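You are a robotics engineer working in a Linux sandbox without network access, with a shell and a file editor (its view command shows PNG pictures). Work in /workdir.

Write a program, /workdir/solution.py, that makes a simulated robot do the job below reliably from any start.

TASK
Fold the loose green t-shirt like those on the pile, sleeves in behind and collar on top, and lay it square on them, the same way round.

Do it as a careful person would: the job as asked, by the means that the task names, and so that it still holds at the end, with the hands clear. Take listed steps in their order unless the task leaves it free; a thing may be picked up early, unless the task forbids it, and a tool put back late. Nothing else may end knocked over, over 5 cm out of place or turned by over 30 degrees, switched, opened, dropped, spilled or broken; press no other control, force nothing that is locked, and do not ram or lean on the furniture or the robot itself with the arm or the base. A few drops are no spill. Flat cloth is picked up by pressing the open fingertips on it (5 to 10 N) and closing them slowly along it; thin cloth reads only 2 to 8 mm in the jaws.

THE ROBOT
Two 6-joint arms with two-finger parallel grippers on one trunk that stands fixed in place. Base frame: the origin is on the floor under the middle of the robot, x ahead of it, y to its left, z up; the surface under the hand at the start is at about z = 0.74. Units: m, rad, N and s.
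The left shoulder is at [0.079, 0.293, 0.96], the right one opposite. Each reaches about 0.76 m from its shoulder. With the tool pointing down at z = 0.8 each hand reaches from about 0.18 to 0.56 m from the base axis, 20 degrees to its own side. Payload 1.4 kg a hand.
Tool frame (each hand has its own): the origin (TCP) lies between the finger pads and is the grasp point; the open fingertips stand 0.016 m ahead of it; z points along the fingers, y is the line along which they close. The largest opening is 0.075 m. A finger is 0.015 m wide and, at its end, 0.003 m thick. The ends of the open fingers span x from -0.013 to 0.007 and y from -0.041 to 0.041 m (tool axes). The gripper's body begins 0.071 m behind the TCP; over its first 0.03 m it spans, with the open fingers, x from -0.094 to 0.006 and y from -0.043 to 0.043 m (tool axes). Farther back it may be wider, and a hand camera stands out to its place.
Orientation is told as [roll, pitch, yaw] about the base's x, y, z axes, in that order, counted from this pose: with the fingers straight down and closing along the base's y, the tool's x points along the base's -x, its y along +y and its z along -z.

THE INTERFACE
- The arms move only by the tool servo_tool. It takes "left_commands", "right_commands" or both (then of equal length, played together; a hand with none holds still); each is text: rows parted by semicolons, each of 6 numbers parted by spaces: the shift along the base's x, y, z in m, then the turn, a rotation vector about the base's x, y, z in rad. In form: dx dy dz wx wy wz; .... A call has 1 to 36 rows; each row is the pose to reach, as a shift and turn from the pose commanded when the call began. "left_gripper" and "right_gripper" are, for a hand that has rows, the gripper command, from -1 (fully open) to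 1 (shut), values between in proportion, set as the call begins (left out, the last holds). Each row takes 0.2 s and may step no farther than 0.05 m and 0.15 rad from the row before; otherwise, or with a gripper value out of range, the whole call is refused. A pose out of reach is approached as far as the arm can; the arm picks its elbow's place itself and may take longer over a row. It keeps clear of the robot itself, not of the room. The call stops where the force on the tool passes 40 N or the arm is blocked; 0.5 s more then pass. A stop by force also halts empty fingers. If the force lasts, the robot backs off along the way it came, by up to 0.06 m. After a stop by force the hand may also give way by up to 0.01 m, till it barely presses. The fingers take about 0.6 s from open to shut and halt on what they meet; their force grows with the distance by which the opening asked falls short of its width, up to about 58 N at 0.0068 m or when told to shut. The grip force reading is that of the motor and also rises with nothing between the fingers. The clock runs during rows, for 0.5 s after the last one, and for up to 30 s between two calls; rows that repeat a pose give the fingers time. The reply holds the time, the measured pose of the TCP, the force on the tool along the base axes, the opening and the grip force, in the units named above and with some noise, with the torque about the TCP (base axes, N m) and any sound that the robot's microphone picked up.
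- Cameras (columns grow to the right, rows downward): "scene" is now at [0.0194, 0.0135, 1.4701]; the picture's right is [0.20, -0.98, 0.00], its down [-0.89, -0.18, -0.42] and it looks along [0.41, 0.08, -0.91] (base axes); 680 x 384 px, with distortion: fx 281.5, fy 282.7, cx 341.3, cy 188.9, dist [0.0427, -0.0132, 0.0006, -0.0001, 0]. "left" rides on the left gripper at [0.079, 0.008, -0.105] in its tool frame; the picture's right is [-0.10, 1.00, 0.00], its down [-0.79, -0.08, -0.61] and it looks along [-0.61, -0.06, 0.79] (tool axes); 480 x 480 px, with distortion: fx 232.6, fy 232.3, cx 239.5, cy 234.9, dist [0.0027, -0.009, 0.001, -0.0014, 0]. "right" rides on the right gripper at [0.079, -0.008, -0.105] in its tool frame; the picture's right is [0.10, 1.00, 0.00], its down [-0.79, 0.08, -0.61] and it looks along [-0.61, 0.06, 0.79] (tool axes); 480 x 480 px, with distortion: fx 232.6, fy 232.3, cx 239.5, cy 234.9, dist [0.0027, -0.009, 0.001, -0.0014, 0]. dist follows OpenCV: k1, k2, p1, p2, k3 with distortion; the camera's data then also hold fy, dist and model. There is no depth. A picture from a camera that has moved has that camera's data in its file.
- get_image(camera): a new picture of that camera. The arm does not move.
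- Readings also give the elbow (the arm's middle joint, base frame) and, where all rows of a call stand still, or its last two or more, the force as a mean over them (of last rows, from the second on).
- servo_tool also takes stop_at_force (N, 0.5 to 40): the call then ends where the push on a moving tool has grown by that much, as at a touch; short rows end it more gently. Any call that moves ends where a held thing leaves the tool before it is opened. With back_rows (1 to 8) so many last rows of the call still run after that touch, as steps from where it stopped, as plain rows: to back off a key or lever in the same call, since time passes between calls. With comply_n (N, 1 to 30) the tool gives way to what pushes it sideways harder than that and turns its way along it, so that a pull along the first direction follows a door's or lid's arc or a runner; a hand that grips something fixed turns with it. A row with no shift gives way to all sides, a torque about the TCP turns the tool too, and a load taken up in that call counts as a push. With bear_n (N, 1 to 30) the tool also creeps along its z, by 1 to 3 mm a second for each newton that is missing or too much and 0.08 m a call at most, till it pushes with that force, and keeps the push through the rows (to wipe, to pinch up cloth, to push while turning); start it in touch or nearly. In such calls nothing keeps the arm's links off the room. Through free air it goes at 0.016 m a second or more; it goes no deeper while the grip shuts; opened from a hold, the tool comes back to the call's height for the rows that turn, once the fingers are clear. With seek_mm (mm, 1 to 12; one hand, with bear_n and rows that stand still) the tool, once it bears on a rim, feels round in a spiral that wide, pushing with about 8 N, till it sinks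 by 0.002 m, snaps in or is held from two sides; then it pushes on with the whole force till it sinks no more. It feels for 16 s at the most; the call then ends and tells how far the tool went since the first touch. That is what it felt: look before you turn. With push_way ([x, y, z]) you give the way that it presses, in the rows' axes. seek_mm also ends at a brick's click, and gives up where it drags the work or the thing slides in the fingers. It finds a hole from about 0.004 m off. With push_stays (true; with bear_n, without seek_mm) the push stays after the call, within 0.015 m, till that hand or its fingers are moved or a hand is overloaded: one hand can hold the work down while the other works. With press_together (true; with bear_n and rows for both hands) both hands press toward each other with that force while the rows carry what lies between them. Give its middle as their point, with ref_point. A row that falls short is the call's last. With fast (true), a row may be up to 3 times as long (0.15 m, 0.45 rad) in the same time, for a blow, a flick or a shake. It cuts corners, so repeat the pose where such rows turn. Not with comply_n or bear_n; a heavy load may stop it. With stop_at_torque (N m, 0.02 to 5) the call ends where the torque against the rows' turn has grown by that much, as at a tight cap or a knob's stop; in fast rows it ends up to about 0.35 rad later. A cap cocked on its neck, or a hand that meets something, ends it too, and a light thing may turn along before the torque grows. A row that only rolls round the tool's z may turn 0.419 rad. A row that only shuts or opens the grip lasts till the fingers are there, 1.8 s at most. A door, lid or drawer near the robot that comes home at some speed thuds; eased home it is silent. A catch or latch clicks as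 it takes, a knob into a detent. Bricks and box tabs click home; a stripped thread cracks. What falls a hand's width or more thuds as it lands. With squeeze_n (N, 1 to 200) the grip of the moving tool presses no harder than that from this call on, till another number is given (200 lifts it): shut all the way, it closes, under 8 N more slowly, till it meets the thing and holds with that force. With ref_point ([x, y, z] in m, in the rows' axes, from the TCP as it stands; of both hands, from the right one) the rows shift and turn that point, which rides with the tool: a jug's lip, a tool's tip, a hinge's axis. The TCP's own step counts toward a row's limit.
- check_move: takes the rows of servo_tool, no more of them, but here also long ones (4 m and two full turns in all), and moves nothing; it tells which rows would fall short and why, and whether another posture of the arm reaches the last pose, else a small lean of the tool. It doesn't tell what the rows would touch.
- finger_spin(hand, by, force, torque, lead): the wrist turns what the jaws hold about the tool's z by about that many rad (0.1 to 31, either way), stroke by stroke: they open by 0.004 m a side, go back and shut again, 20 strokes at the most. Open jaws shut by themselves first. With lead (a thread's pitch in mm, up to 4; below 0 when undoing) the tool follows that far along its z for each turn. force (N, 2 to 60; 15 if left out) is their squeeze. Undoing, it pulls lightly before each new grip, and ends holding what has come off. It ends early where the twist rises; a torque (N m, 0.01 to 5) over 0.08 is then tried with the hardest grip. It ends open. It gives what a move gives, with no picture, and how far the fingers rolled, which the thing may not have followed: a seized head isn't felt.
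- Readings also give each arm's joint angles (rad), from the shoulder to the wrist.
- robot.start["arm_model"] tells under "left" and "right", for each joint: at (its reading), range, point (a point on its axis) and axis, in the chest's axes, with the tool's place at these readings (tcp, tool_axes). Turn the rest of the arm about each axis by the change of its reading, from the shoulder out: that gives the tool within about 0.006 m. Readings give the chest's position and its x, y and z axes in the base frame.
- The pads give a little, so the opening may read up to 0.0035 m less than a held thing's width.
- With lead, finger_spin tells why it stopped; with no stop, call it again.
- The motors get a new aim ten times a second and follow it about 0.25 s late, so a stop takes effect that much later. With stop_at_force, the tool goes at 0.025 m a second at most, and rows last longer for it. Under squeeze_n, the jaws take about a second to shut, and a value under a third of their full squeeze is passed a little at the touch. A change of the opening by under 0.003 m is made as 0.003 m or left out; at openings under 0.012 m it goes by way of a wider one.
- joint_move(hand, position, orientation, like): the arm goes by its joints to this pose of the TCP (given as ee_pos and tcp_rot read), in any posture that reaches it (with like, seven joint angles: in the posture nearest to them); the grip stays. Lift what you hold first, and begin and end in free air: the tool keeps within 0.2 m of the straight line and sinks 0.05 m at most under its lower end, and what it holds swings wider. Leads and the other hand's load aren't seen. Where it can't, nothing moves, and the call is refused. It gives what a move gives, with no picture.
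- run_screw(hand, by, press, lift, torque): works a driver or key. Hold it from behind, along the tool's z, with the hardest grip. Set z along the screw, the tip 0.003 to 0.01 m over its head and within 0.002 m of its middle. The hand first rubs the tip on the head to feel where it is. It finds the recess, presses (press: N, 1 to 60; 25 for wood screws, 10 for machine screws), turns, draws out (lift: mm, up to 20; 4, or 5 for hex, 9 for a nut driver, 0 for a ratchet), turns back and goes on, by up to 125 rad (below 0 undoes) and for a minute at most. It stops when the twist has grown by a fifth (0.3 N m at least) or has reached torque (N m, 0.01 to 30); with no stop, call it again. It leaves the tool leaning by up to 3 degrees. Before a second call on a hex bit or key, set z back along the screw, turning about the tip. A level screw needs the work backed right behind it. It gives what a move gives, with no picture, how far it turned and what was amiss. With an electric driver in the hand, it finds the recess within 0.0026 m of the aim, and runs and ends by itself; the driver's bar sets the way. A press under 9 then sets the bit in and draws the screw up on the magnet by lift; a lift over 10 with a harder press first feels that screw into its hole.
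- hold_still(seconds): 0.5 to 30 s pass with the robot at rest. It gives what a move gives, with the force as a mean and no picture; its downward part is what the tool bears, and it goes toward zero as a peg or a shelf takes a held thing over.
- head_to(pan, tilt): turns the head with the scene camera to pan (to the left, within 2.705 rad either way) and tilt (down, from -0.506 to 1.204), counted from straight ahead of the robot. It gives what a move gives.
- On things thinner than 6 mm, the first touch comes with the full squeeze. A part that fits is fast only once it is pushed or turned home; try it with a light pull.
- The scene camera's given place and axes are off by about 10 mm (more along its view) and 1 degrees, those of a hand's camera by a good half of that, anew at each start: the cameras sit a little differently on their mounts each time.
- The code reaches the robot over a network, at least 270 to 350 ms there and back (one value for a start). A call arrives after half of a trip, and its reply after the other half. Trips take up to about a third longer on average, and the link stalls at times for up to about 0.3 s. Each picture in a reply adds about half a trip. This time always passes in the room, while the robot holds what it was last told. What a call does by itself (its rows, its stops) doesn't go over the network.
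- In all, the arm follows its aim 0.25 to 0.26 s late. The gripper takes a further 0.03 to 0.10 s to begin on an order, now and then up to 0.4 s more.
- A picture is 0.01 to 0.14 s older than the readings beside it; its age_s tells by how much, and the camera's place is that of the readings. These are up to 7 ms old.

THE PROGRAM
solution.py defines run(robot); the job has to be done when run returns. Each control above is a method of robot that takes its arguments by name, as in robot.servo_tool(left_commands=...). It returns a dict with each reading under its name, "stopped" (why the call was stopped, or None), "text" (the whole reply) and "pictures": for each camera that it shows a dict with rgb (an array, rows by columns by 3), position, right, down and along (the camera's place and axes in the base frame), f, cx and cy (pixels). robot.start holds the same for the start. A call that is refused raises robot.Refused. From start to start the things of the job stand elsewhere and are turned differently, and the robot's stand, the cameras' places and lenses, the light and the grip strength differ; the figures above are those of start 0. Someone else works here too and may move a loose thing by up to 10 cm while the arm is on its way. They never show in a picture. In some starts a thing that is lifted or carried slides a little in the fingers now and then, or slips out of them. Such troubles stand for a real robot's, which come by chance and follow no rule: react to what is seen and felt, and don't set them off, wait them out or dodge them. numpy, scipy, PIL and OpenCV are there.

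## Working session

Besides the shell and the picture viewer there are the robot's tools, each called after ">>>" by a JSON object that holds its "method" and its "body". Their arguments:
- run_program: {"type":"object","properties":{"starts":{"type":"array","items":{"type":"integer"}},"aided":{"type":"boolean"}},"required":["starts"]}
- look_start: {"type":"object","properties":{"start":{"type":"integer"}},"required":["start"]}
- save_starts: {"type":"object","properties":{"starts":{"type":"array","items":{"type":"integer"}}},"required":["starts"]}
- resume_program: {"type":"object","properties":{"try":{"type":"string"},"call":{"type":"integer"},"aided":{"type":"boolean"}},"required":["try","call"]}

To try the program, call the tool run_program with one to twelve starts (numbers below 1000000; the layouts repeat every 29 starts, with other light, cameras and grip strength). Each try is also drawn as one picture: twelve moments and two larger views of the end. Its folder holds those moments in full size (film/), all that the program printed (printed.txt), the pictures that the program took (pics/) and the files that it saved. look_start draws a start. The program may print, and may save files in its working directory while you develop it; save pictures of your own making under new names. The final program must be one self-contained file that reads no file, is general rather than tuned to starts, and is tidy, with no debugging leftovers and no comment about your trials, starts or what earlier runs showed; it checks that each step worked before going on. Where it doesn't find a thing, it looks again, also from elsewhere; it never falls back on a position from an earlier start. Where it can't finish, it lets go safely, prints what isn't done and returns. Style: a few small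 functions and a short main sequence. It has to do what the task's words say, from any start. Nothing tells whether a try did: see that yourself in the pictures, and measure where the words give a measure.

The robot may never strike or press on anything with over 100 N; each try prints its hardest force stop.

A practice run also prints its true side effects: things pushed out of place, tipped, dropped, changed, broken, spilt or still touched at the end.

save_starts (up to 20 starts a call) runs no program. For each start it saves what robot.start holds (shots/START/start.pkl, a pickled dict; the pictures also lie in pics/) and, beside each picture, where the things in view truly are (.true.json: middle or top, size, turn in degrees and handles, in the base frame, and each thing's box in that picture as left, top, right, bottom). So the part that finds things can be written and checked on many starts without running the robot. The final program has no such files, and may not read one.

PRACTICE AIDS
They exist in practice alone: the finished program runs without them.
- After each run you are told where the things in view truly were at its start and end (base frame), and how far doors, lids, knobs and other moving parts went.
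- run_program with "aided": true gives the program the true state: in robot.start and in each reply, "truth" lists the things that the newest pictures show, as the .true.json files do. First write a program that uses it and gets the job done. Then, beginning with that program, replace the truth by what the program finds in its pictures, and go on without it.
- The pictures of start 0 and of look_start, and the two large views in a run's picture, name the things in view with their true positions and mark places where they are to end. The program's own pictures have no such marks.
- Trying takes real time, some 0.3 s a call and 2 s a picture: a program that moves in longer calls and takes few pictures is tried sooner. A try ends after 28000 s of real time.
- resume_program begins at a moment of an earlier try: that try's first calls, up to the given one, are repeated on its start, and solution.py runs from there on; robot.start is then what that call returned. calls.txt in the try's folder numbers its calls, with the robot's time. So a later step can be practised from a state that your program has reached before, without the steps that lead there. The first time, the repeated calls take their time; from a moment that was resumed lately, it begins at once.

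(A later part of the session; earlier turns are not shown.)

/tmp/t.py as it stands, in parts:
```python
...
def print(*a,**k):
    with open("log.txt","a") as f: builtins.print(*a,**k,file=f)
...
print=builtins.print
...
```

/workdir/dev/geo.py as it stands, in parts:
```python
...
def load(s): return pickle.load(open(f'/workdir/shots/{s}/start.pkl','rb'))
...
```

```bash
cd /workdir/dev; python3 end.py 26 9 2 5 15 27 3 4 23 16 19 14 20; cat wid.py; cat fin.py; cat vt.py; cat ../runs/026_start15/log.txt | cut -c1-330 | head -90
```

```text
  9 c ( -12    9  16) top 48 neck ( 117    2   2) hem (  81   42  11) (  83  -48   6) slv -43 | v@-80  111/ -88 @0  118/ -93 @75  124/-100 far 112
  2 c ( -12    7  13) top 38 neck ( 110    7   2) hem (  75   52  10) (  91  -75  16) slv -31 | v@-80  116/ -95 @0  121/ -98 @75  128/-107 far 120
  5 c (   0    1  15) top 41 neck ( 119   -5   1) hem (  97   33   9) (  91  -80   8) slv -14 | v@-80  119/ -98 @0  122/-112 @75  125/-129 far 122
 15 c (  -9   21  14) top 43 neck ( 106   45  10) hem ( 109   60  10) (  90  -54  13) slv -22 | v@-80  118/ -88 @0  136/ -92 @75  136/ -94 far 109
 27 c ( -16   10  15) top 42 neck (  96   -6   2) hem (  61   87   6) (  89   -9  12) slv -43 | v@-80  112/-101 @0  127/ -95 @75  139/ -97 far 105
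  3 c ( -14    0  15) top 40 neck ( 102  -12   2) hem (  81   50   6) (  86  -36   8) slv -23 | v@-80  115/-106 @0  119/-113 @75  122/-115 far 104
  4 c ( -21   -5  12) top 33 neck (  96  -11  10) hem (  91   34  11) (  99  -45  10) slv  -7 | v@-80  127/-116 @0  129/-122 @75  132/-106 far 111
 23 c (  -8   10  14) top 44 neck ( 108   -8   3) hem (  68   96  11) ( 110  -68  13) slv  13 | v@-80  124/-101 @0  125/-105 @75  138/-106 far 118
 16 c (   1    4  14) top 42 neck ( 126  -16  -8) hem ( 103   78  10) (  92  -45   8) slv  38 | v@-80  112/-107 @0  120/-115 @75  128/-110 far 115
 19 c (  -8   19  10) top 43 neck ( 106   41   2) hem (  54   93   2) (  71   -6  19) slv  15 | v@-80  121/ -92 @0  140/ -95 @75  123/ -92 far 107
 14 c (  -7    2  14) top 36 neck ( 117    9   1) hem (  91   36  10) (  81  -48  14) slv  16 | v@-80  121/-107 @0  131/-115 @75  132/-115 far 118
 20 c (  -7    9  14) top 38 neck ( 114   14   2) hem (  96   69   7) ( 100  -70   7) slv -27 | v@-80  110/-100 @0  121/ -98 @75  127/-109 far 112
"""wid.py run starts: measured edges (left/right v) of the cloth after every step, in the fitted pose's axes"""
import sys,re,ast,glob,numpy as np; sys.path.insert(0,'/workdir/dev'); import core,vt
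from rect import loadpic
def entries(d):
    L=open(d+'/log.txt').read().split('\n'); F=sorted(f for f in glob.glob(d+'/pics/*_scene.png') if not f.endswith('000_scene.png')); k=0; out=[]
    for i,l in enumerate(L):
        m=re.match(r'\d+ (\w+) (\S*)',l)
        if m and m[1]=='get_i':
            j=i+1; t=None; fits=[]
            while j<len(L) and L[j].startswith('   '):
                if L[j].startswith('   truth'): t=ast.literal_eval(L[j][9:])
                f=re.match(r"   fit \['(\w+)'\] \[\s*(\S+)\s+(\S+)\s*\] (\S+) seen (\S+)",L[j])
                if f: fits.append((f[1],np.array([float(f[2]),float(f[3]),np.radians(float(f[4]))]),float(f[5])))
                j+=1
            out.append(dict(file=F[k] if k<len(F) else None,where=m[2],truth=t,fits=fits,prev=L[i-1])); k+=1
    return out
def eye_of(d):
    E=entries(d); e=core.Eye(vt.Fake([x['file'] for x in E[:5]])); e.survey(); return e,E
if __name__=='__main__':
  for s in sys.argv[2:]:
    d=f'/workdir/runs/{int(sys.argv[1]):03d}_start{s}'; e,E=eye_of(d)
    for x in E[5:]:
        if not x['fits'] or x['fits'][0][0] not in('STRIP',) or 'moved' in x['where']: continue
        name,p,seen=x['fits'][0]; pic=loadpic(x['file']); P=core.own_axes(p,e.edges(0.747,(pic,core.green_edges(pic))))
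        P=P[(abs(P[:,1])<0.17)&(abs(P[:,0])<0.3)]; row=''
        for u in (-0.22,-0.12,0,0.1,0.18):
            q=P[abs(P[:,0]-u)<0.01,1]; a,b=(np.median(q[q>0]) if (q>0).any() else np.nan),(np.median(q[q<0]) if (q<0).any() else np.nan)
            row+='| %3.0f %4.0f =%3.0f '%(a*1000,b*1000,(a-b)*1000)
        t=x['truth']; o=lambda q:'%4.0f'%(core.own_axes(p,np.array([q]))[0,1]*1000); c=t['own_corners']
        print(f'{s:>3} {np.degrees(p[2]):3.0f} {seen:4}',row,'neck',o(t['neck']),'hem',o(c[0]),o(c[1]),'slv',o(c[3]),o(c[2]),'top %2.0f'%((t['top_z']-.74)*1000))
"""fin.py run starts... : the end state in the pile's axes: head view, top view with the pile's outline (red), side view"""
import sys,glob,re,ast; sys.path.insert(0,'/workdir/dev')
from rect import *
import core,vt
def pileview(f,pile,z,res=0.001,half=0.17):
    p=loadpic(f); n=int(2*half/res); g=half-(np.arange(n)+.5)*res; U,V=np.meshgrid(g,g,indexing='ij')
    P=core.spot(pile,U,V,z).reshape(-1,3); A=np.array([p['right'],p['down'],p['along']]); C=(P-p['position'])@A.T; C[:,2]=np.maximum(C[:,2],1e-3)
    K=np.array([[p['f'],0,p['cx']],[0,p['fy'],p['cy']],[0,0,1]]); px=cv2.projectPoints(C,np.zeros(3),np.zeros(3),K,np.array(p['dist'],float))[0].reshape(n,n,2).astype(np.float32)
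    return cv2.remap(p['rgb'],px[...,0],px[...,1],cv2.INTER_CUBIC)
G=lambda im:(255*(im/255.)**0.65).astype(np.uint8)
def mask(im):
    r=cv2.GaussianBlur(im.astype(np.float32),(0,0),1); L=r.sum(2); r=r/np.median(r[L>np.percentile(L,85)],0)+0.02
    m=((r[...,0]<0.85*r[...,1])&(r[...,2]<0.97*r[...,1])).astype(np.uint8); m=cv2.morphologyEx(m,cv2.MORPH_OPEN,np.ones((5,5),np.uint8))
    return max(cv2.findContours(m,cv2.RETR_EXTERNAL,cv2.CHAIN_APPROX_NONE)[0],key=cv2.contourArea)
def last_truth(d):
    t=[l for l in open(d+'/log.txt') if l.startswith('   truth')]
    return ast.literal_eval(t[-1][9:])
if __name__=='__main__':
  run=int(sys.argv[1]); tiles=[]
  for s in sys.argv[2:]:
    d=f'/workdir/runs/{run:03d}_start{s}'; q,pile=vt.truth(int(s)); t=last_truth(d)
    o=lambda p:np.r_[core.own_axes(pile,np.array([p]))[0],p[2]-0.781]*1000
    f=lambda p:'(%4.0f %4.0f %3.0f)'%tuple(o(p))
    print(f'{s:>3} c',f(t['centre']),'top',round((t['top_z']-.781)*1000),'neck',f(t['neck']),'hem',f(t['own_corners'][0]),f(t['own_corners'][1]),'slv',f(t['own_corners'][3]),f(t['own_corners'][2]),t['lies_open'])
    H=[h for h in sorted(glob.glob(d+'/pics/*_right.png')) if not h.endswith('000_right.png')]; S=sorted(glob.glob(d+'/pics/*_scene.png'))[-1]
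    ims=[G(pileview(S,pile,0.79,0.34/320))]
    if len(H)>=3:
        c=mask(pileview(H[0],pile,0.768,0.34/320,0.25)); x,y,w,h=cv2.boundingRect(c); mid=np.array([x+w/2,y+h/2])
        sh=(235-mid)*0.34/320; pl=np.r_[core.spot(pile,sh[1],sh[0],0)[:2],pile[2]]
        c=mask(pileview(H[0],pl,0.768,0.34/320)); a=G(pileview(H[-2],pl,0.79,0.34/320)); cv2.polylines(a,[c],True,(255,0,0),1)
        ims+=[a,cv2.resize(G(loadpic(H[-1])['rgb'][:400,40:440]),(320,320),interpolation=cv2.INTER_AREA)]
    else: ims+=[ims[0]*0]*2
    ims=[cv2.resize(i,(320,320)) for i in ims]
    cv2.putText(ims[0],s,(5,315),0,0.6,(255,0,0),2); tiles.append(np.hstack(ims))
  if len(tiles)%2: tiles.append(tiles[0]*0)
  cv2.imwrite('/workdir/dev/m.png',np.vstack([np.hstack(tiles[i:i+2]) for i in range(0,len(tiles),2)])[:,:,::-1])
import sys,glob,json,time; sys.path.insert(0,'/workdir/dev')
from core import *
from rect import loadpic
def truth(s):
    T=json.load(open(f'/workdir/shots/{s%29}/pics/000_scene.true.json'))['things']
    t=[t for t in T if 'neck' in t][0]; c=np.array(t['own_corners']); hem=(c[0]+c[1])/2; d=(c[0]-c[1])*0.364+(c[3]-c[2])*0.55
    a=np.arctan2(d[1],d[0])-np.pi/2; q=np.array([hem[0]+WAIST*np.cos(a),hem[1]+WAIST*np.sin(a),a])
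    t=max([t for t in T if 'yaw' in t],key=lambda t:t['centre'][2])
    return q,np.array([*t['centre'][:2],np.radians(t['yaw']+90)])
class Fake:
    def __init__(s,fs): s.fs=list(fs)
    def head_to(s,**k): pass
    def get_image(s,camera):
        if s.fs: s.p=loadpic(s.fs.pop(0))
        return {"pictures":{"scene":s.p}}
if __name__=='__main__':
  for s in (0,4,6,9,11,12,13,14,18,19,21,26):
    e=Eye(Fake([f'/workdir/runs/015_start{s}/pics/00{k}_scene.png' for k in (9,7,3,5)])); t=time.time()
    sh,pl=e.survey(); t=time.time()-t; q,qp=truth(s); f=lambda d:(d*[1000,1000,57.3]).round(1)
    t1=time.time(); r=PILE.fit(e.edges(PILE.z),pl); r2=FLAT.fit(e.edges(FLAT.z),sh)
    print(s,f(sh-q),f(pl-qp),round(r[1],2),round(r2[1],2),round(t,2),round(time.time()-t1,2))
start 15
{'force': 6, 'spread': 0.015, 'step': 0.025, 'a': {'left': (0.17, 0.15, 0), 'right': (-0.2, -0.14, 0)}, 'b': {'left': (0.155, 0.008, -1.0), 'right': (-0.19, 0, -1.0)}, 'bgap': 0, 'stop': False, 'spread2': 0.005, 'end': 0.004, 'end1': -0.02, 'need': 0.002, 'h1': (0.097, 0.095), 'h2': (0.1, 0.095), 'grip': 0.062, 'leans': (0.7, -0
1 servo withdraw t=3.8  | l n15 [0.271 0.55  0.92 ] e[1 0 0] w[0 0 0] F[-2.3, -2.0, -1.4] gap 0.075 | r n15 [ 0.25 -0.62  0.95] e[0 0 0] w[0 0 0] F[1.4, -3.5, 1.7] gap 0.075
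2 head_ survey t=5.4 
3 get_i survey t=None 
   truth {'centre': [0.502, 0.075, 0.742], 'top_z': 0.747, 'own_corners': [[0.227, 0.232, 0.742], [0.26, -0.131, 0.743], [0.654, -0.187, 0.743], [0.603, 0.36, 0.743]], 'lies_open': 1.0, 'neck': [0.725, 0.095, 0.742]}
4 head_ survey t=7.7 
5 get_i survey t=None 
   truth {'centre': [0.502, 0.075, 0.742], 'top_z': 0.747, 'own_corners': [[0.227, 0.232, 0.742], [0.26, -0.131, 0.743], [0.654, -0.187, 0.743], [0.603, 0.36, 0.743]], 'lies_open': 1.0, 'neck': [0.725, 0.095, 0.742]}
6 head_ survey t=10.4 
7 get_i survey t=None 
   truth {'centre': [0.502, 0.075, 0.742], 'top_z': 0.747, 'own_corners': [[0.227, 0.232, 0.742], [0.26, -0.131, 0.743], [0.654, -0.187, 0.743], [0.603, 0.36, 0.743]], 'lies_open': 1.0, 'neck': [0.725, 0.095, 0.742]}
8 head_ survey t=12.8 
9 get_i survey t=None 
   truth {'centre': [0.502, 0.075, 0.742], 'top_z': 0.747, 'own_corners': [[0.227, 0.232, 0.742], [0.26, -0.131, 0.743], [0.654, -0.187, 0.743], [0.603, 0.36, 0.743]], 'lies_open': 1.0, 'neck': [0.725, 0.095, 0.742]}
   fit ['FLAT'] [0.4983 0.0652] 5.5 seen 1.0
10 get_i survey/find t=None 
   truth {'centre': [0.502, 0.075, 0.742], 'top_z': 0.747, 'own_corners': [[0.227, 0.232, 0.742], [0.26, -0.131, 0.743], [0.654, -0.187, 0.743], [0.603, 0.36, 0.743]], 'lies_open': 1.0, 'neck': [0.725, 0.095, 0.742]}
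   fit ['FLAT'] [0.4902 0.0746] 5.2 seen 1.0
   fit ['PILE'] [ 0.3967 -0.3073] -16.5 seen 1.0
11 servo slide/hover t=18.5  | l n17 [0.645 0.239 0.776] e[-1 -1  1] w[0 0 0] F[-1.4, 0.6, 1.1] gap 0.0015 | r n17 [ 0.304 -0.082  0.778] e[0 0 3] w[0 0 0] F[0.4, -0.3, 1.0] gap 0.0025
12 get_i slide/hover/moved t=None 
   truth {'centre': [0.502, 0.075, 0.742], 'top_z': 0.747, 'own_corners': [[0.227, 0.232, 0.742], [0.26, -0.131, 0.743], [0.654, -0.187, 0.743], [0.603, 0.36, 0.743]], 'lies_open': 1.0, 'neck': [0.725, 0.095, 0.742]}
13 servo slide/press t=20.9  | l n4 [0.646 0.239 0.753] e[ 0 -1  1] w[0 0 0] F[-0.4, -0.2, 1.5] gap 0.0015 | r n4 [ 0.303 -0.083  0.751] e[-1  0 -1] w[0 0 0] F[-1.8, -2.3, 0.9] gap 0.0025
14 servo slide/press t=23.5  | l n6 [0.647 0.239 0.745] e[ 1  0 -8] w[0 0 0] F[-1.6, -0.1, 6.8] gap 0.0015 | r n6 [ 0.303 -0.084  0.741] e[  0   0 -10] w[0 0 0] F[-1.1, -0.2, 6.9] gap 0.0019
15 servo slide t=28.6  | l n21 [0.336 0.34  0.74 ] e[15 -1 -6] w[-1 -4  0] F[3.7, 1.0, 9.9] gap 0.0012 | r n21 [ 0.609 -0.07   0.755] e[ 1 -2 14] w[0 0 0] F[1.8, 0.8, 8.8] gap 0.0019
16 servo withdraw t=32.3  | l n14 [0.254 0.553 0.917] e[-15   2  -3] w[4 2 0] F[-1.4, -1.0, -0.5] gap 0.0015 | r n14 [ 0.281 -0.326  0.894] e[ 1  4 -6] w[ 1 -1  1] F[1.0, 0.0, 0.0] gap 0.0019
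17 get_i find t=None 
   truth {'centre': [0.47, 0.151, 0.742], 'top_z': 0.747, 'own_corners': [[0.258, -0.073, 0.742], [0.616, -0.131, 0.743], [0.751, 0.232, 0.742], [0.22, 0.311, 0.742]], 'lies_open': 1.0, 'neck': [0.496, 0.372, 0.742]}
   fit ['FLAT'] [0.471  0.1401] 81.7 seen 1.0
18 servo fold_side/hover t=36.2  | l n12 [0.401 0.341 0.775] e[-1  1  0] w[ 0  0 -1] F[1.6, 0.6, 1.1] gap 0.0651 | r n12 [ 0.344 -0.062  0.777] e[-2 -1  2] w[ 0  0 -1] F[-2.2, -2.3, 1.0] gap 0.0642
19 get_i fold_side/hover/moved t=None 
   truth {'centre': [0.47, 0.151, 0.742], 'top_z': 0.747, 'own_corners': [[0.258, -0.073, 0.742], [0.616, -0.131, 0.743], [0.751, 0.232, 0.742], [0.22, 0.311, 0.742]], 'lies_open': 1.0, 'neck': [0.496, 0.372, 0.742]}
20 servo fold_side/pinch/press t=38.5  | l n4 [0.401 0.34  0.753] e[-1  0  1] w[0 0 0] F[-0.4, -0.4, 1.1] gap 0.0651 | r n4 [ 0.346 -0.061  0.752] e[0 0 0] w[0 0 0] F[-0.3, -0.5, 1.2] gap 0.0642
21 servo fold_side/pinch/press t=40.6  | l n6 [0.402 0.339 0.739] e[  0  -1 -13] w[0 0 0] F[-2.2, 1.5, 12.4] gap 0.0651 | r n6 [ 0.347 -0.062  0.743] e[ 1 -1 -9] w[0 0 0] F[-2.6, -0.4, 9.6] gap 0.0642
22 servo fold_side/pinch t=46.4  | l n1 [0.404 0.336 0.74 ] e[ 2 -3  0] w[-1  0  0] F[0.1, 0.2, 8.1] gap 0.0074 | r n1 [ 0.352 -0.064  0.742] e[ 5 -1 -1] w[-1 -2  0] F[-1.2, -0.5, 8.3] gap 0.0047
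23 servo fold_side t=49.9  | l n13 [0.562 0.323 0.935] e[-4  1 -5] w[0 1 0] F[-1.8, -1.1, -0.6] gap 0.0053 | r n13 [ 0.49  -0.084  0.904] e[-3  5 -6] w[1 1 0] F[2.3, 2.0, 1.0] gap 0.0047
24 servo fold_side t=54.2  | l n17 [0.385 0.349 0.754] e[2 0 0] w[ 0 -1  1] F[1.5, -2.3, -1.7] gap 0.0053 | r n17 [ 0.323 -0.063  0.752] e[-1  1 -2] w[1 0 1] F[1.6, 2.7, -1.8] gap 0.0047
25 servo fold_side t=55.5  | l n1 [0.385 0.351 0.754] e[-1  1  0] w[0 0 0] F[0.1, -0.7, -1.6] gap 0.0264 | r n1 [ 0.323 -0.064  0.753] e[ 0 -1  1] w[0 0 0] F[0.4, -1.6, -0.9] gap 0.0264
26 servo fold_side t=57.4  | l n5 [0.344 0.349 0.758] e[1 0 0] w[0 0 0] F[1.9, 0.0, -1.0] gap 0.0264 | r n5 [ 0.285 -0.056  0.758] e[-1 -3  0] w[0 1 0] F[1.7, 2.0, -0.3] gap 0.0264
27 servo fold_side/withdraw t=60.7  | l n12 [0.27 0.55 0.92] e[0 0 0] w[0 0 0] F[-1.7, -2.4, -0.3] gap 0.0264 | r n12 [ 0.281 -0.328  0.9  ] e[1 2 0] w[-1  0  0] F[-0.6, 0.2, -0.5] gap 0.0264
28 get_i find t=None 
   truth {'centre': [0.456, 0.158, 0.745], 'top_z': 0.768, 'own_corners': [[0.398, -0.088, 0.742], [0.566, -0.118, 0.743], [0.695, 0.254, 0.742], [0.496, 0.282, 0.746]], 'lies_open': 0.72, 'neck': [0.436, 0.378, 0.742]}
   fit ['HALF_DONE'] [0.4129 0.1504] 81.6 seen 0.72
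29 servo fold_side/hover t=64.9  | l n13 [0.539 0.322 0.777] e[0 0 2] w[ 0  0 -1] F[-0.6, -0.2, 2.1] gap 0.0651 | r n13 [ 0.476 -0.078  0.778] e[0 0 3] w[0 0 0] F[-1.9, -0.1, 0.7] gap 0.0645
30 get_i fold_side/hover/moved t=None 
   truth {'centre': [0.456, 0.158, 0.745], 'top_z': 0.768, 'own_corners': [[0.398, -0.088, 0.742], [0.566, -0.118, 0.743], [0.695, 0.254, 0.742], [0.496, 0.282, 0.746]], 'lies_open': 0.72, 'neck': [0.436, 0.378, 0.742]}
31 servo fold_side/pinch/press t=67.1  | l n4 [0.54  0.321 0.752] e[0 0 0] w[0 0 0] F[0.3, 0.0, 1.2] gap 0.0651 | r n4 [ 0.475 -0.079  0.752] e[ 0 -1  0] w[0 0 0] F[-0.9, 0.3, 1.5] gap 0.0645
32 servo fold_side/pinch/press t=69.2  | l n6 [0.539 0.321 0.74 ] e[  0  -1 -12] w[-1  0  0] F[-2.1, 1.2, 8.6] gap 0.0651 | r n6 [ 0.476 -0.08   0.744] e[ 0  0 -8] w[0 0 0] F[-2.7, -1.5, 6.9] gap 0.0645
33 servo fold_side/pinch t=71.6  | l n1 [0.541 0.317 0.74 ] e[ 2 -3  0] w[-1  0  0] F[-0.5, 1.4, 10.9] gap 0.0043 | r n1 [ 0.477 -0.081  0.742] e[ 2 -1 -3] w[0 0 0] F[2.4, 1.9, 10.1] gap 0.0034
34 servo fold_side t=75.3  | l n14 [0.376 0.354 0.933] e[-1  2 -8] w[1 0 0] F[1.9, -0.2, -0.2] gap 0.0043 | r n14 [ 0.327 -0.057  0.901] e[ 1  4 -9] w[2 0 0] F[2.2, 2.1, 0.0] gap 0.0031
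35 servo fold_side t=79.4  | l n16 [0.535 0.329 0.756] e[-1  1  2] w[0 0 0] F[-3.7, -1.1, -0.2] gap 0.0043 | r n16 [ 0.468 -0.082  0.756] e[-3  1  2] w[1 0 0] F[-3.2, -1.0, 0.9] gap 0.0031
36 servo fold_side t=80.7  | l n1 [0.535 0.33  0.756] e[1 0 0] w[0 0 0] F[-2.7, -0.9, 0.2] gap 0.0264 | r n1 [ 0.467 -0.085  0.756] e[ 0 -3  0] w[-1  0  0] F[-0.4, 1.3, 0.8] gap 0.0264
37 servo fold_side t=82.7  | l n5 [0.575 0.318 0.758] e[0 2 0] w[0 0 0] F[-3.2, 0.4, 0.0] gap 0.0264 | r n5 [ 0.512 -0.085  0.757] e[ 1 -1 -1] w[-1  0  0] F[4.3, 3.6, -1.8] gap 0.0264
38 servo fold_side/withdraw t=86.3  | l n14 [0.27  0.549 0.918] e[ 0 -1 -2] w[0 0 0] F[0.7, 0.1, -1.2] gap 0.0264 | r n14 [ 0.28 -0.33  0.9 ] e[0 0 0] w[0 0 0] F[1.1, 0.2, 0.0] gap 0.0264
39 get_i find t=None 
   truth {'centre': [0.439, 0.166, 0.747], 'top_z': 0.764, 'own_corners': [[0.398, -0.08, 0.742], [0.42, -0.092, 0.742], [0.411, 0.306, 0.745], [0.51, 0.275, 0.745]], 'lies_open': 0.49, 'neck': [0.461, 0.382, 0.742]}
   fit ['STRIP'] [0.4379 0.1521] 81.2 seen 0.99
40 servo slide/hover t=90.3  | l n12 [0.453 0.307 0.778] e[0 0 3] w[0 0 0] F[-1.7, 0.0, 0.6] gap 0.0025 | r n12 [ 0.408 -0.036  0.778] e[-1  0  3] w[0 0 0] F[1.4, 0.9, 1.6] gap 0.0025
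41 get_i slide/hover/moved t=None 
   truth {'centre': [0.439, 0.166, 0.747], 'top_z': 0.764, 'own_corners': [[0.398, -0.08, 0.742], [0.42, -0.092, 0.742], [0.411, 0.306, 0.745], [0.51, 0.275, 0.745]], 'lies_open': 0.49, 'neck': [0.461, 0.382, 0.742]}
42 servo slide/press t=93.1  | l n4 [0.454 0.306 0.756] e[0 0 0] w[0 0 0] F[-1.3, -0.1, 0.5] gap 0.0025 | r n4 [ 0.408 -0.035  0.756] e[-1  1  0] w[0 0 0] F[0.3, 0.0, 1.3] gap 0.0019
43 servo slide/press t=95.3  | l n6 [0.454 0.306 0.744] e[  0   0 -12] w[0 0 0] F[0.3, 0.7, 6.4] gap 0.0009 | r n6 [ 0.409 -0.034  0.742] e[  0   0 -13] w[0 0 0] F[-1.3, -2.1, 4.1] gap 0.0019
44 servo slide t=99.1  | l n14 [0.591 0.136 0.747] e[0 6 4] w[1 0 1] F[1.1, 0.6, 9.8] gap 0.0009 | r n14 [ 0.276 -0.035  0.744] e[ 1 -2  2] w[0 0 0] F[3.0, -1.7, 9.2] gap 0.0019
45 servo withdraw t=103.6  | l n18 [0.271 0.544 0.915] e[ 1 -6 -5] w[-1 -2  0] F[-1.5, -1.4, -1.2] gap 0.0012 | r n18 [ 0.25  -0.618  0.947] e[ 0  2 -3] w[0 0 0] F[-1.1, 3.3, -1.4] gap 0.0019
46 get_i find t=None 
   truth {'centre': [0.47, 0.065, 0.747], 'top_z': 0.764, 'own_corners': [[0.25, -0.057, 0.742], [0.259, -0.089, 0.741], [0.562, 0.174, 0.745], [0.599, 0.08, 0.745]], 'lies_open': 0.49, 'neck': [0.652, 0.183, 0.742]}
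   fit ['STRIP'] [0.4587 0.0581] 30.9 seen 0.99
   fit ['PILE'] [ 0.3966 -0.3073] -16.6 seen 1.0
47 head_ fold_onto_pile t=105.9 
48 get_i fold_onto_pile t=None 
   truth {'centre': [0.47, 0.065, 0.747], 'top_z': 0.764, 'own_corners': [[0.25, -0.057, 0.742], [0.259, -0.089, 0.741], [0.562, 0.174, 0.745], [0.599, 0.08, 0.745]], 'lies_open': 0.49, 'neck': [0.652, 0.183, 0.742]}
49 servo fold_onto_pile/hover t=111.3  | l n19 [0.426 0.113 0.775] e[-1  2  0] w[0 0 1] F[-0.2, -0.3, 1.2] gap 0.0645 | r n19 [0.489 0.004 0.775] e[-2 -1  0] w[0 0 0] F[-3.7, -2.5, 0.2] gap 0.0648
50 get_i fold_onto_pile/hover/moved t=None 
   truth {'centre': [0.47, 0.065, 0.747], 'top_z': 0.764, 'own_corners': [[0.25, -0.057, 0.742], [0.259, -0.089, 0.741], [0.562, 0.174, 0.745], [0.599, 0.08, 0.745]], 'lies_open': 0.49, 'neck': [0.652, 0.183, 0.742]}
51 servo fold_onto_pile/pinch/press t=113.5  | l n3 [0.427 0.111 0.757] e[ 0 -1  0] w[0 0 0] F[-0.2, -0.8, 1.4] gap 0.0645 | r n3 [0.491 0.005 0.757] e[1 1 0] w[0 0 0] F[3.8, 1.7, -0.3] gap 0.0648
52 servo fold_onto_pile/pinch/press t=115.6  | l n6 [0.434 0.106 0.748] e[ 6 -4 -9] w[-1 -2  0] F[-1.8, 1.5, 9.0] gap 0.0645 | r n6 [0.491 0.007 0.751] e[ 0  2 -5] w[1 0 0] F[1.2, -1.5, 7.8] gap 0.0645
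53 servo fold_onto_pile/pinch t=121.4  | l n1 [0.439 0.102 0.748] e[ 5 -4 -1] w[-1 -1  0] F[-1.8, 1.8, 10.2] gap 0.0081 | r n1 [0.495 0.013 0.749] e[ 3  5 -2] w[ 2 -1  0] F[2.4, 0.5, 9.9] gap 0.0071
54 servo fold_onto_pile t=122.9  | l n3 [0.422 0.109 0.769] e[-11   7 -11] w[2 3 0] F[-0.4, -0.2, -2.5] gap 0.0077 | r n3 [0.48  0.009 0.768] e[ -4  -6 -12] w[-2  0  0] F[3.9, 3.4, -0.6] gap 0.0068
55 servo fold_onto_pile t=128.0  | l n21 [ 0.508 -0.279  1.042] e[0 2 1] w[0 1 1] F[-2.4, 3.2, -2.0] gap 0.0077 | r n21 [ 0.475 -0.392  1.04 ] e[-1 -1 -1] w[-1  0  0] F[1.0, 0.6, 0.4] gap 0.0065
56 get_i fold_onto_pile t=None 
   truth {'centre': [0.513, -0.322, 0.925], 'top_z': 1.042, 'own_corners': [[0.54, -0.299, 0.802], [0.484, -0.384, 0.783], [0.517, -0.315, 0.849], [0.488, -0.329, 0.868]], 'lies_open': 0.1, 'neck': [0.55, -0.297, 0.825]}
57 servo fold_onto_pile t=134.0  | l n22 [ 0.325 -0.216  0.805] e[ 1 -3  2] w[-1 -1 -1] F[-2.5, 2.8, 1.0] gap 0.0071 | r n22 [ 0.286 -0.346  0.807] e[2 0 4] w[ 1 -1 -1] F[0.3, 1.0, 1.4] gap 0.0062
58 servo fold_onto_pile t=135.5  | l n1 [ 0.325 -0.216  0.804] e[ 0  0 -1] w[0 0 0] F[0.6, -0.5, 0.7] gap 0.0264 | r n1 [ 0.286 -0.346  0.806] e[ 0  0 -1] w[0 0 0] F[-0.7, -0.1, 0.4] gap 0.0264
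59 servo fold_onto_pile t=137.3  | l n5 [ 0.294 -0.205  0.81 ] e[-2  2 -3] w[1 1 0] F[2.0, -1.4, -1.2] gap 0.0264 | r n5 [ 0.258 -0.337  0.814] e[ 1  0 -1] w[0 0 0] F[0.6, -0.2, -1.1] gap 0.0264
60 servo withdraw t=143.5  | l n26 [0.271 0.55  0.922] e[1 0 2] w[1 0 0] F[-2.0, -2.8, 0.4] gap 0.0264 | r n26 [ 0.249 -0.621  0.95 ] e[-1 -1  0] w[0 0 0] F[-0.2, 0.9, -0.6] gap 0.0264
61 get_i  t=None 
   truth {'centre': [0.393, -0.288, 0.795], 'top_z': 0.824, 'own_corners': [[0.517, -0.286, 0.791], [0.465, -0.389, 0.794], [0.46, -0.312, 0.792], [0.425, -0.324, 0.788]], 'lies_open': 0.27, 'neck': [0.509, -0.299, 0.791]}
62 servo inspect t=147.7  | r n14 [ 0.347 -0.396  0.9  ] e[-2  1  0] w[0 0 0] F[0.8, -0.2, 0.9] gap 0.0747
63 get_iH inspect/snap t=None 
```

View /workdir/dev/m.png

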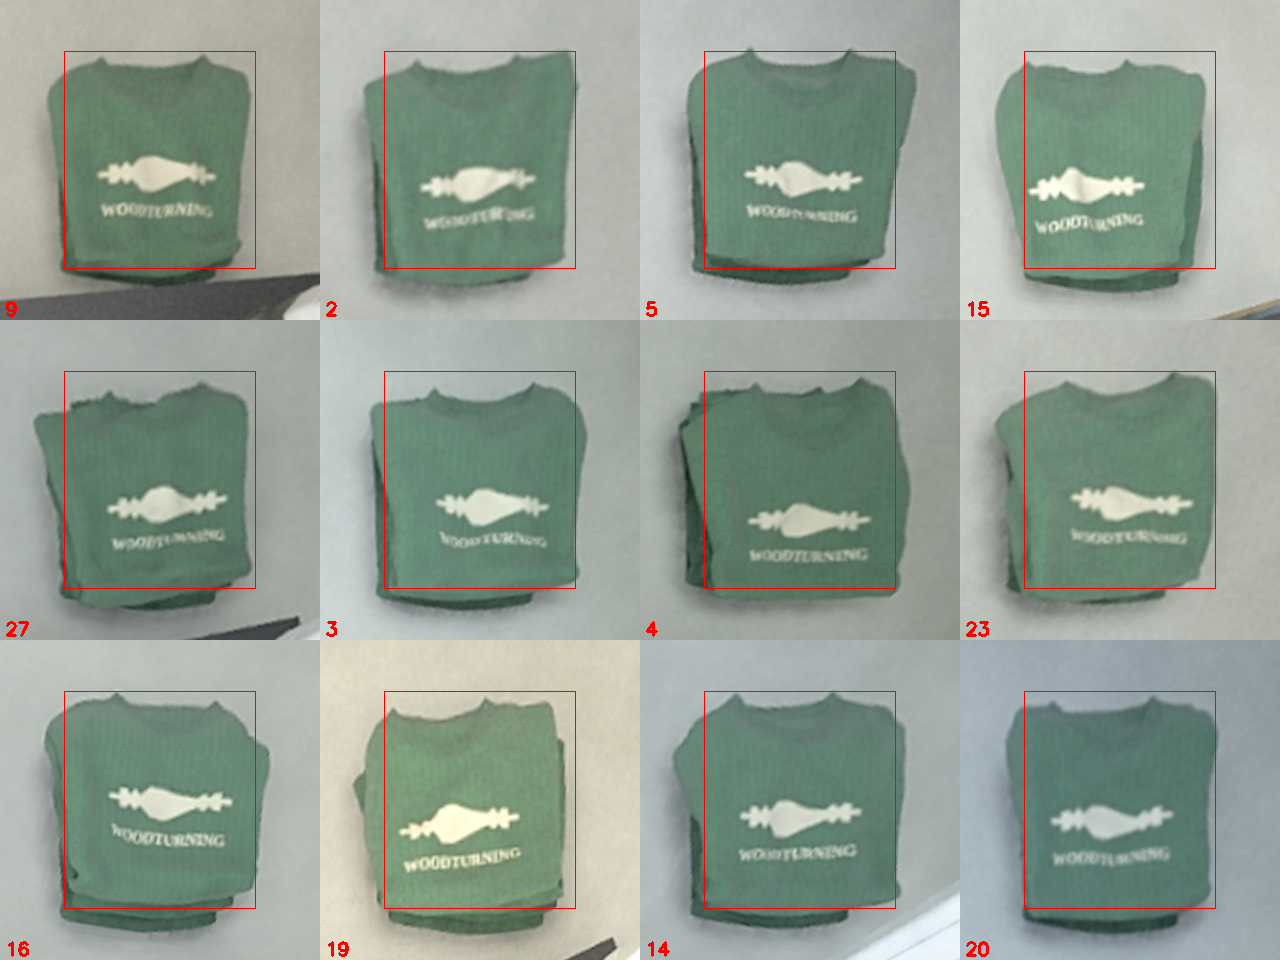

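```bash
cd /workdir/dev; cat hand.py | head -60; echo ------; cat cal.py | head -40; echo -----; cat ../shots/0/pics/000_left.json; echo; python3 -c "
import pickle,numpy as np
s=pickle.load(open('/workdir/shots/0/start.pkl','rb'))
print(s.keys()); print(s['arm_model']); print({k:v for k,v in s['pictures']['left'].items() if k!='rgb'})
"; python3 wid.py 26 9 2 5 15 27 3 4 23 16 19 14 20
```

```text
"""hand.py run idx(list) starts...: hand camera pictures number idx"""
import sys,glob,cv2,numpy as np
run=int(sys.argv[1]); idx=[int(i) for i in sys.argv[2].split(',')]; T=[]
for s in sys.argv[3:]:
    F=sorted(f for f in glob.glob(f'/workdir/runs/{run:03d}_start{s}/pics/*.png') if 'scene' not in f and '/000_' not in f)
    for i in idx:
        im=cv2.imread(F[i]) if i<len(F) else np.zeros((480,480,3),np.uint8); im=(255*(im[:380,50:430]/255.)**0.6).astype(np.uint8); im=cv2.resize(im,(320,320),interpolation=cv2.INTER_AREA)
        cv2.putText(im,s+' '+(F[i].split('/')[-1][:5] if i<len(F) else ''),(5,20),0,0.6,(0,0,255),2); T.append(im)
while len(T)%6: T.append(T[0]*0)
cv2.imwrite('/workdir/dev/m.png',np.vstack([np.hstack(T[i:i+6]) for i in range(0,len(T),6)]))
------
import sys,glob,json; sys.path.insert(0,'/workdir/dev')
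exec(open('/workdir/dev/base.py').read()); exec(open('/workdir/dev/see.py').read()); print=builtins.print
from rect import loadpic
from scipy.optimize import least_squares
from scipy.spatial import cKDTree
HALF=np.array([(0,0),(0,0.182),(0.295,0.182),(0.285,0.22),(0.385,0.275),(0.455,0.155),(0.475,0.1075),(0.50,0.058),(0.488,0.035),(0.484,0)])
def dense(poly,step=0.001):
    P=[];N=[]
    for a,b in zip(poly[:-1],poly[1:]):
        n=max(1,int(np.linalg.norm(b-a)/step)); d=(b-a)/np.linalg.norm(b-a)
        P+=[a+(b-a)*(k+0.5)/n for k in range(n)]; N+=[(-d[1],d[0])]*n
    return np.array(P),np.array(N)
def mounted(p,e):
    M=np.array([p["right"],p["down"],p["along"]]).T; M2=M@turn(e[3:6])
    return {**p,"position":p["position"]+M@e[:3],"right":M2[:,0],"down":M2[:,1],"along":M2[:,2]}
def edge_pixels(p,up=3):
    m=cv2.morphologyEx(green(p["rgb"],up).astype(np.uint8),cv2.MORPH_OPEN,np.ones((5,5),np.uint8))
    cs,_=cv2.findContours(m,cv2.RETR_EXTERNAL,cv2.CHAIN_APPROX_NONE)
    c=max(cs,key=lambda c:cv2.contourArea(onplane(p,(c[:,0]+0.5)/up-0.5,0.742)[:,:2].astype(np.float32)) if len(c)>300 else 0)
    return ((c[::4,0]+0.5)/up-0.5)
def truth(s):
    t=[t for t in json.load(open(f'/workdir/shots/{s}/pics/000_scene.true.json'))['things'] if 'neck' in t][0]
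    c=np.array(t['own_corners']); hem=(c[0]+c[1])/2; d=(c[0]-c[1])*0.364+(c[3]-c[2])*0.55
    return np.array([hem[0],hem[1],np.arctan2(d[1],d[0])-np.pi/2])
def local(P,q):
    c,s=np.cos(q[2]),np.sin(q[2]); return (P[:,:2]-q[:2])@np.array([[c,-s],[s,c]])
def calibrate(pics,q0,HALF=HALF):
    T,N=dense(np.vstack([HALF,HALF[-2::-1]*[1,-1]])); tree=cKDTree(T)
    E=[edge_pixels(p) for p in pics]
    def pts(x): return local(np.vstack([onplane(mounted(p,x[3:9]),e,0.743) for p,e in zip(pics,E)]),x)
    x=np.r_[q0,np.zeros(7)]
    for sc in (0.01,0.005,0.002,0.001,0.001,0.001):
        i=tree.query(pts(x))[1]
        f=lambda x: np.r_[((pts(x)-T[i])*N[i]).sum(1)-x[9],x[3:9]*0.01]
        x=least_squares(f,x,loss="cauchy",f_scale=sc,max_nfev=6).x
    r=f(x)[:-6]
    return x,np.median(abs(r)),pts(x)
if __name__=='__main__':
    allp=[]
    for s in (0,4,6,9,11,12,13,14,18,19,21,26):
-----
{"position": [0.2688, 0.193, 1.0579], "right": [0.1034, 0.9946, -0.0072], "down": [0.7868, -0.0773, 0.6123], "along": [0.6084, -0.069, -0.7906], "f": 232.6, "cx": 239.5, "cy": 234.9, "fy": 232.3, "dist": [0.0027, -0.009, 0.001, -0.0014, 0], "model": "radial", "age_s": 0.024}
dict_keys(['stopped', 'text', 'time_s', 'left_ee_pos', 'left_tcp_rot', 'left_force', 'left_wrist_torque', 'left_finger_gap', 'left_gripper_force', 'left_joint angles', 'left_elbow', 'right_ee_pos', 'right_tcp_rot', 'right_force', 'right_wrist_torque', 'right_finger_gap', 'right_gripper_force', 'right_joint angles', 'right_elbow', 'chest position', 'chest axes', 'head pan, tilt', 'pictures', 'arm_model'])
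{'left': {'at': [0.33196, 0.30718, 0.0, 1.57743, 1.25402, 1.56434, 0.32742], 'range': [[-2.58309, 3.01942], [-1.53589, 2.05949], [0.0, 0.0], [0.03491, 3.05433], [-1.53589, 1.53589], [0.03491, 3.10669], [-2.05949, 2.05949]], 'point': [[0.06, 0.3, -0.0409], [0.0789, 0.2935, 0.0], [0.0789, 0.2935, 0.0], [0.1544, 0.2674, 0.2516], [0.3922, 0.1855, 0.2331], [0.4297, 0.1725, 0.1592], [0.3924, 0.1852, 0.1238]], 'axis': [[0.0, 0.0, -1.0], [0.3259, 0.9454, 0.0], [0.0, 0.0, 0.0], [0.3259, 0.9454, 0.0], [0.3259, 0.9454, 0.0], [0.9454, -0.3259, 0.0031], [-0.0008, 0.0071, 1.0]], 'slides': [False, False, False, False, False, False, False], 'tcp': [0.3485, 0.1844, -0.0072], 'tool_axes': [[-1.0, 0.0045, -0.0008], [0.0045, 1.0, -0.0071], [0.0008, -0.0071, -1.0]]}, 'right': {'at': [0.53407, 0.2693, 0.0, 1.40464, 1.47149, 1.56643, 0.52883], 'range': [[-2.58309, 3.01942], [-1.53589, 2.05949], [0.0, 0.0], [0.03491, 3.05433], [-1.53589, 1.53589], [0.03491, 3.10669], [-2.05949, 2.05949]], 'point': [[0.06, -0.3, -0.0409], [0.0772, -0.2898, 0.0], [0.0772, -0.2898, 0.0], [0.1377, -0.254, 0.2545], [0.3527, -0.1268, 0.2889], [0.3865, -0.1069, 0.2148], [0.3523, -0.1269, 0.1796]], 'axis': [[0.0, 0.0, 1.0], [-0.5091, 0.8607, 0.0], [0.0, 0.0, 0.0], [-0.5091, 0.8607, 0.0], [-0.5091, 0.8607, 0.0], [-0.8607, -0.5091, 0.0039], [-0.0056, 0.0018, -1.0]], 'slides': [False, False, False, False, False, False, False], 'tcp': [0.3076, -0.1269, 0.0489], 'tool_axes': [[-1.0, -0.0052, 0.0056], [-0.0052, 1.0, 0.0019], [-0.0056, 0.0018, -1.0]]}}
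{'position': array([0.2688, 0.193 , 1.0579]), 'right': array([ 0.1034,  0.9946, -0.0072]), 'down': array([ 0.7868, -0.0773,  0.6123]), 'along': array([ 0.6084, -0.069 , -0.7906]), 'f': 232.6, 'cx': 239.5, 'cy': 234.9, 'fy': 232.3, 'dist': array([ 0.0027, -0.009 ,  0.001 , -0.0014,  0.    ]), 'model': 'radial', 'age_s': 0.024}
  9  84  1.0 |  95  -97 =193 |  96  -94 =190 |  94  -95 =189 |  92  -93 =185 |  96  -95 =191  neck   -8 hem   30  -27 slv  -64   46 top 22
  9  30 0.99 |  92 -152 =244 |  92  -90 =182 |  93  -90 =183 |  92  -92 =184 |  94  -95 =189  neck  -10 hem   26  -27 slv  -65   44 top 22
  9  30  1.0 |  91 -123 =214 |  92  -90 =183 |  93  -90 =183 |  91  -92 =183 |  94  -96 =190  neck  -10 hem   25  -27 slv  -65   43 top 22
  2  80 0.88 |  99 -105 =205 |  99  -96 =195 |  94  -96 =190 |  93  -92 =185 |  96  -95 =191  neck   -2 hem   32  -40 slv  -56   19 top 27
  2  30 0.99 |  97 -102 =199 |  96  -96 =192 |  95  -92 =186 |  91  -92 =183 |  92  -95 =187  neck   -5 hem   33  -38 slv  -55   20 top 25
  5  85  1.0 |  94 -100 =194 | 101  -97 =198 | 101  -99 =200 |  96 -100 =196 |  99  -95 =194  neck   -1 hem   29  -29 slv  -53   49 top 28
  5  29  1.0 |  95 -100 =195 |  98  -96 =194 |  97  -96 =193 |  94  -97 =191 |  98  -97 =195  neck   -2 hem   33  -29 slv  -53   47 top 26
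 15  81 0.99 |  90  -91 =182 |  91  -91 =182 |  93  -90 =183 |  93  -92 =185 |  96  -94 =190  neck   12 hem    4  -20 slv  -52   50 top 24
 15  31 0.99 |  90 -154 =244 |  90  -87 =177 |  92  -85 =177 |  92  -89 =181 |  91  -92 =184  neck    8 hem    8  -24 slv  -53   46 top 24
 27  82  1.0 |  96  -94 =190 |  93  -93 =186 |  96  -96 =192 |  94  -93 =187 |  98  -97 =196  neck   -5 hem   42  -19 slv  -55   51 top 25
 27  29  1.0 |  95  -94 =188 |  92  -92 =184 |  94  -93 =187 |  92  -92 =184 |  96  -96 =192  neck   -9 hem   40  -22 slv  -56   51 top 24
  3  83  1.0 | 104 -103 =207 | 100 -100 =200 |  98  -99 =197 |  98  -98 =196 | 101 -100 =202  neck  -10 hem   47  -33 slv  -49   44 top 23
  3  29 0.96 | 102 -105 =206 |  98 -100 =198 |  98  -96 =195 |  98  -97 =195 |  98  -99 =196  neck  -11 hem   49  -38 slv  -49   45 top 23
  4  81  1.0 | 100 -107 =207 | 100  -99 =199 |  99  -98 =197 |  99 -100 =198 | 100 -100 =200  neck    7 hem   34  -40 slv  -40   46 top 22
  4  29  1.0 |  97 -109 =206 |  99  -98 =197 |  99  -94 =193 |  97  -99 =195 |  97 -101 =197  neck   -0 hem   29  -55 slv  -42   42 top 23
 23  81 0.98 |  99 -101 =199 |  99  -97 =195 |  96  -97 =193 |  95  -95 =190 | 101 -100 =201  neck  -15 hem   32  -36 slv  -43   54 top 23
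 23  30 0.94 |  96 -102 =198 |  97  -96 =193 |  96  -91 =188 |  95  -94 =189 |  96  -99 =195  neck  -17 hem   33  -41 slv  -44   52 top 23
 16  84  1.0 | 101 -102 =203 | 100 -101 =202 |  99 -101 =201 | 102 -101 =203 | 103 -104 =206  neck    1 hem   48  -33 slv   19   49 top 23
 16  28  1.0 | 100 -102 =203 |  98 -100 =198 |  97  -97 =194 | 100  -98 =198 | 101 -104 =205  neck    1 hem   48  -44 slv   20   49 top 21
 19  74 0.95 |  98  -96 =193 |  97  -95 =192 |  95  -98 =193 |  98  -96 =194 | 100 -103 =203  neck   18 hem   49  -31 slv  -34   35 top 26
 19  32 0.95 |  94  -87 =181 |  98  -95 =193 |  97  -95 =191 |  96  -95 =191 |  96 -101 =197  neck   15 hem   45  -38 slv  -31   31 top 24
 19  32 0.95 |  94  -99 =193 |  98  -96 =194 |  96  -94 =191 |  96  -94 =190 |  96 -101 =197  neck   14 hem   45  -38 slv  -31   31 top 24
 14  84 0.98 |  99 -103 =202 | 101  -99 =200 | 101 -104 =205 | 102 -106 =208 | 107 -105 =211  neck   17 hem   34  -36 slv  -54   27 top 22
 14  29 0.99 |  98 -103 =202 |  99  -98 =197 | 100 -100 =200 | 101 -103 =204 | 104 -106 =209  neck   15 hem   34  -37 slv  -54   27 top 21
 20  85  1.0 |  94 -108 =202 |  99  -94 =193 |  98  -94 =192 |  95  -97 =192 |  98 -103 =201  neck    3 hem   20  -48 slv  -70   31 top 23
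 20  30 0.99 |  95 -102 =197 |  97  -94 =192 |  97  -93 =190 |  95  -95 =190 |  96 -101 =197  neck    1 hem   24  -41 slv  -70   32 top 23
```

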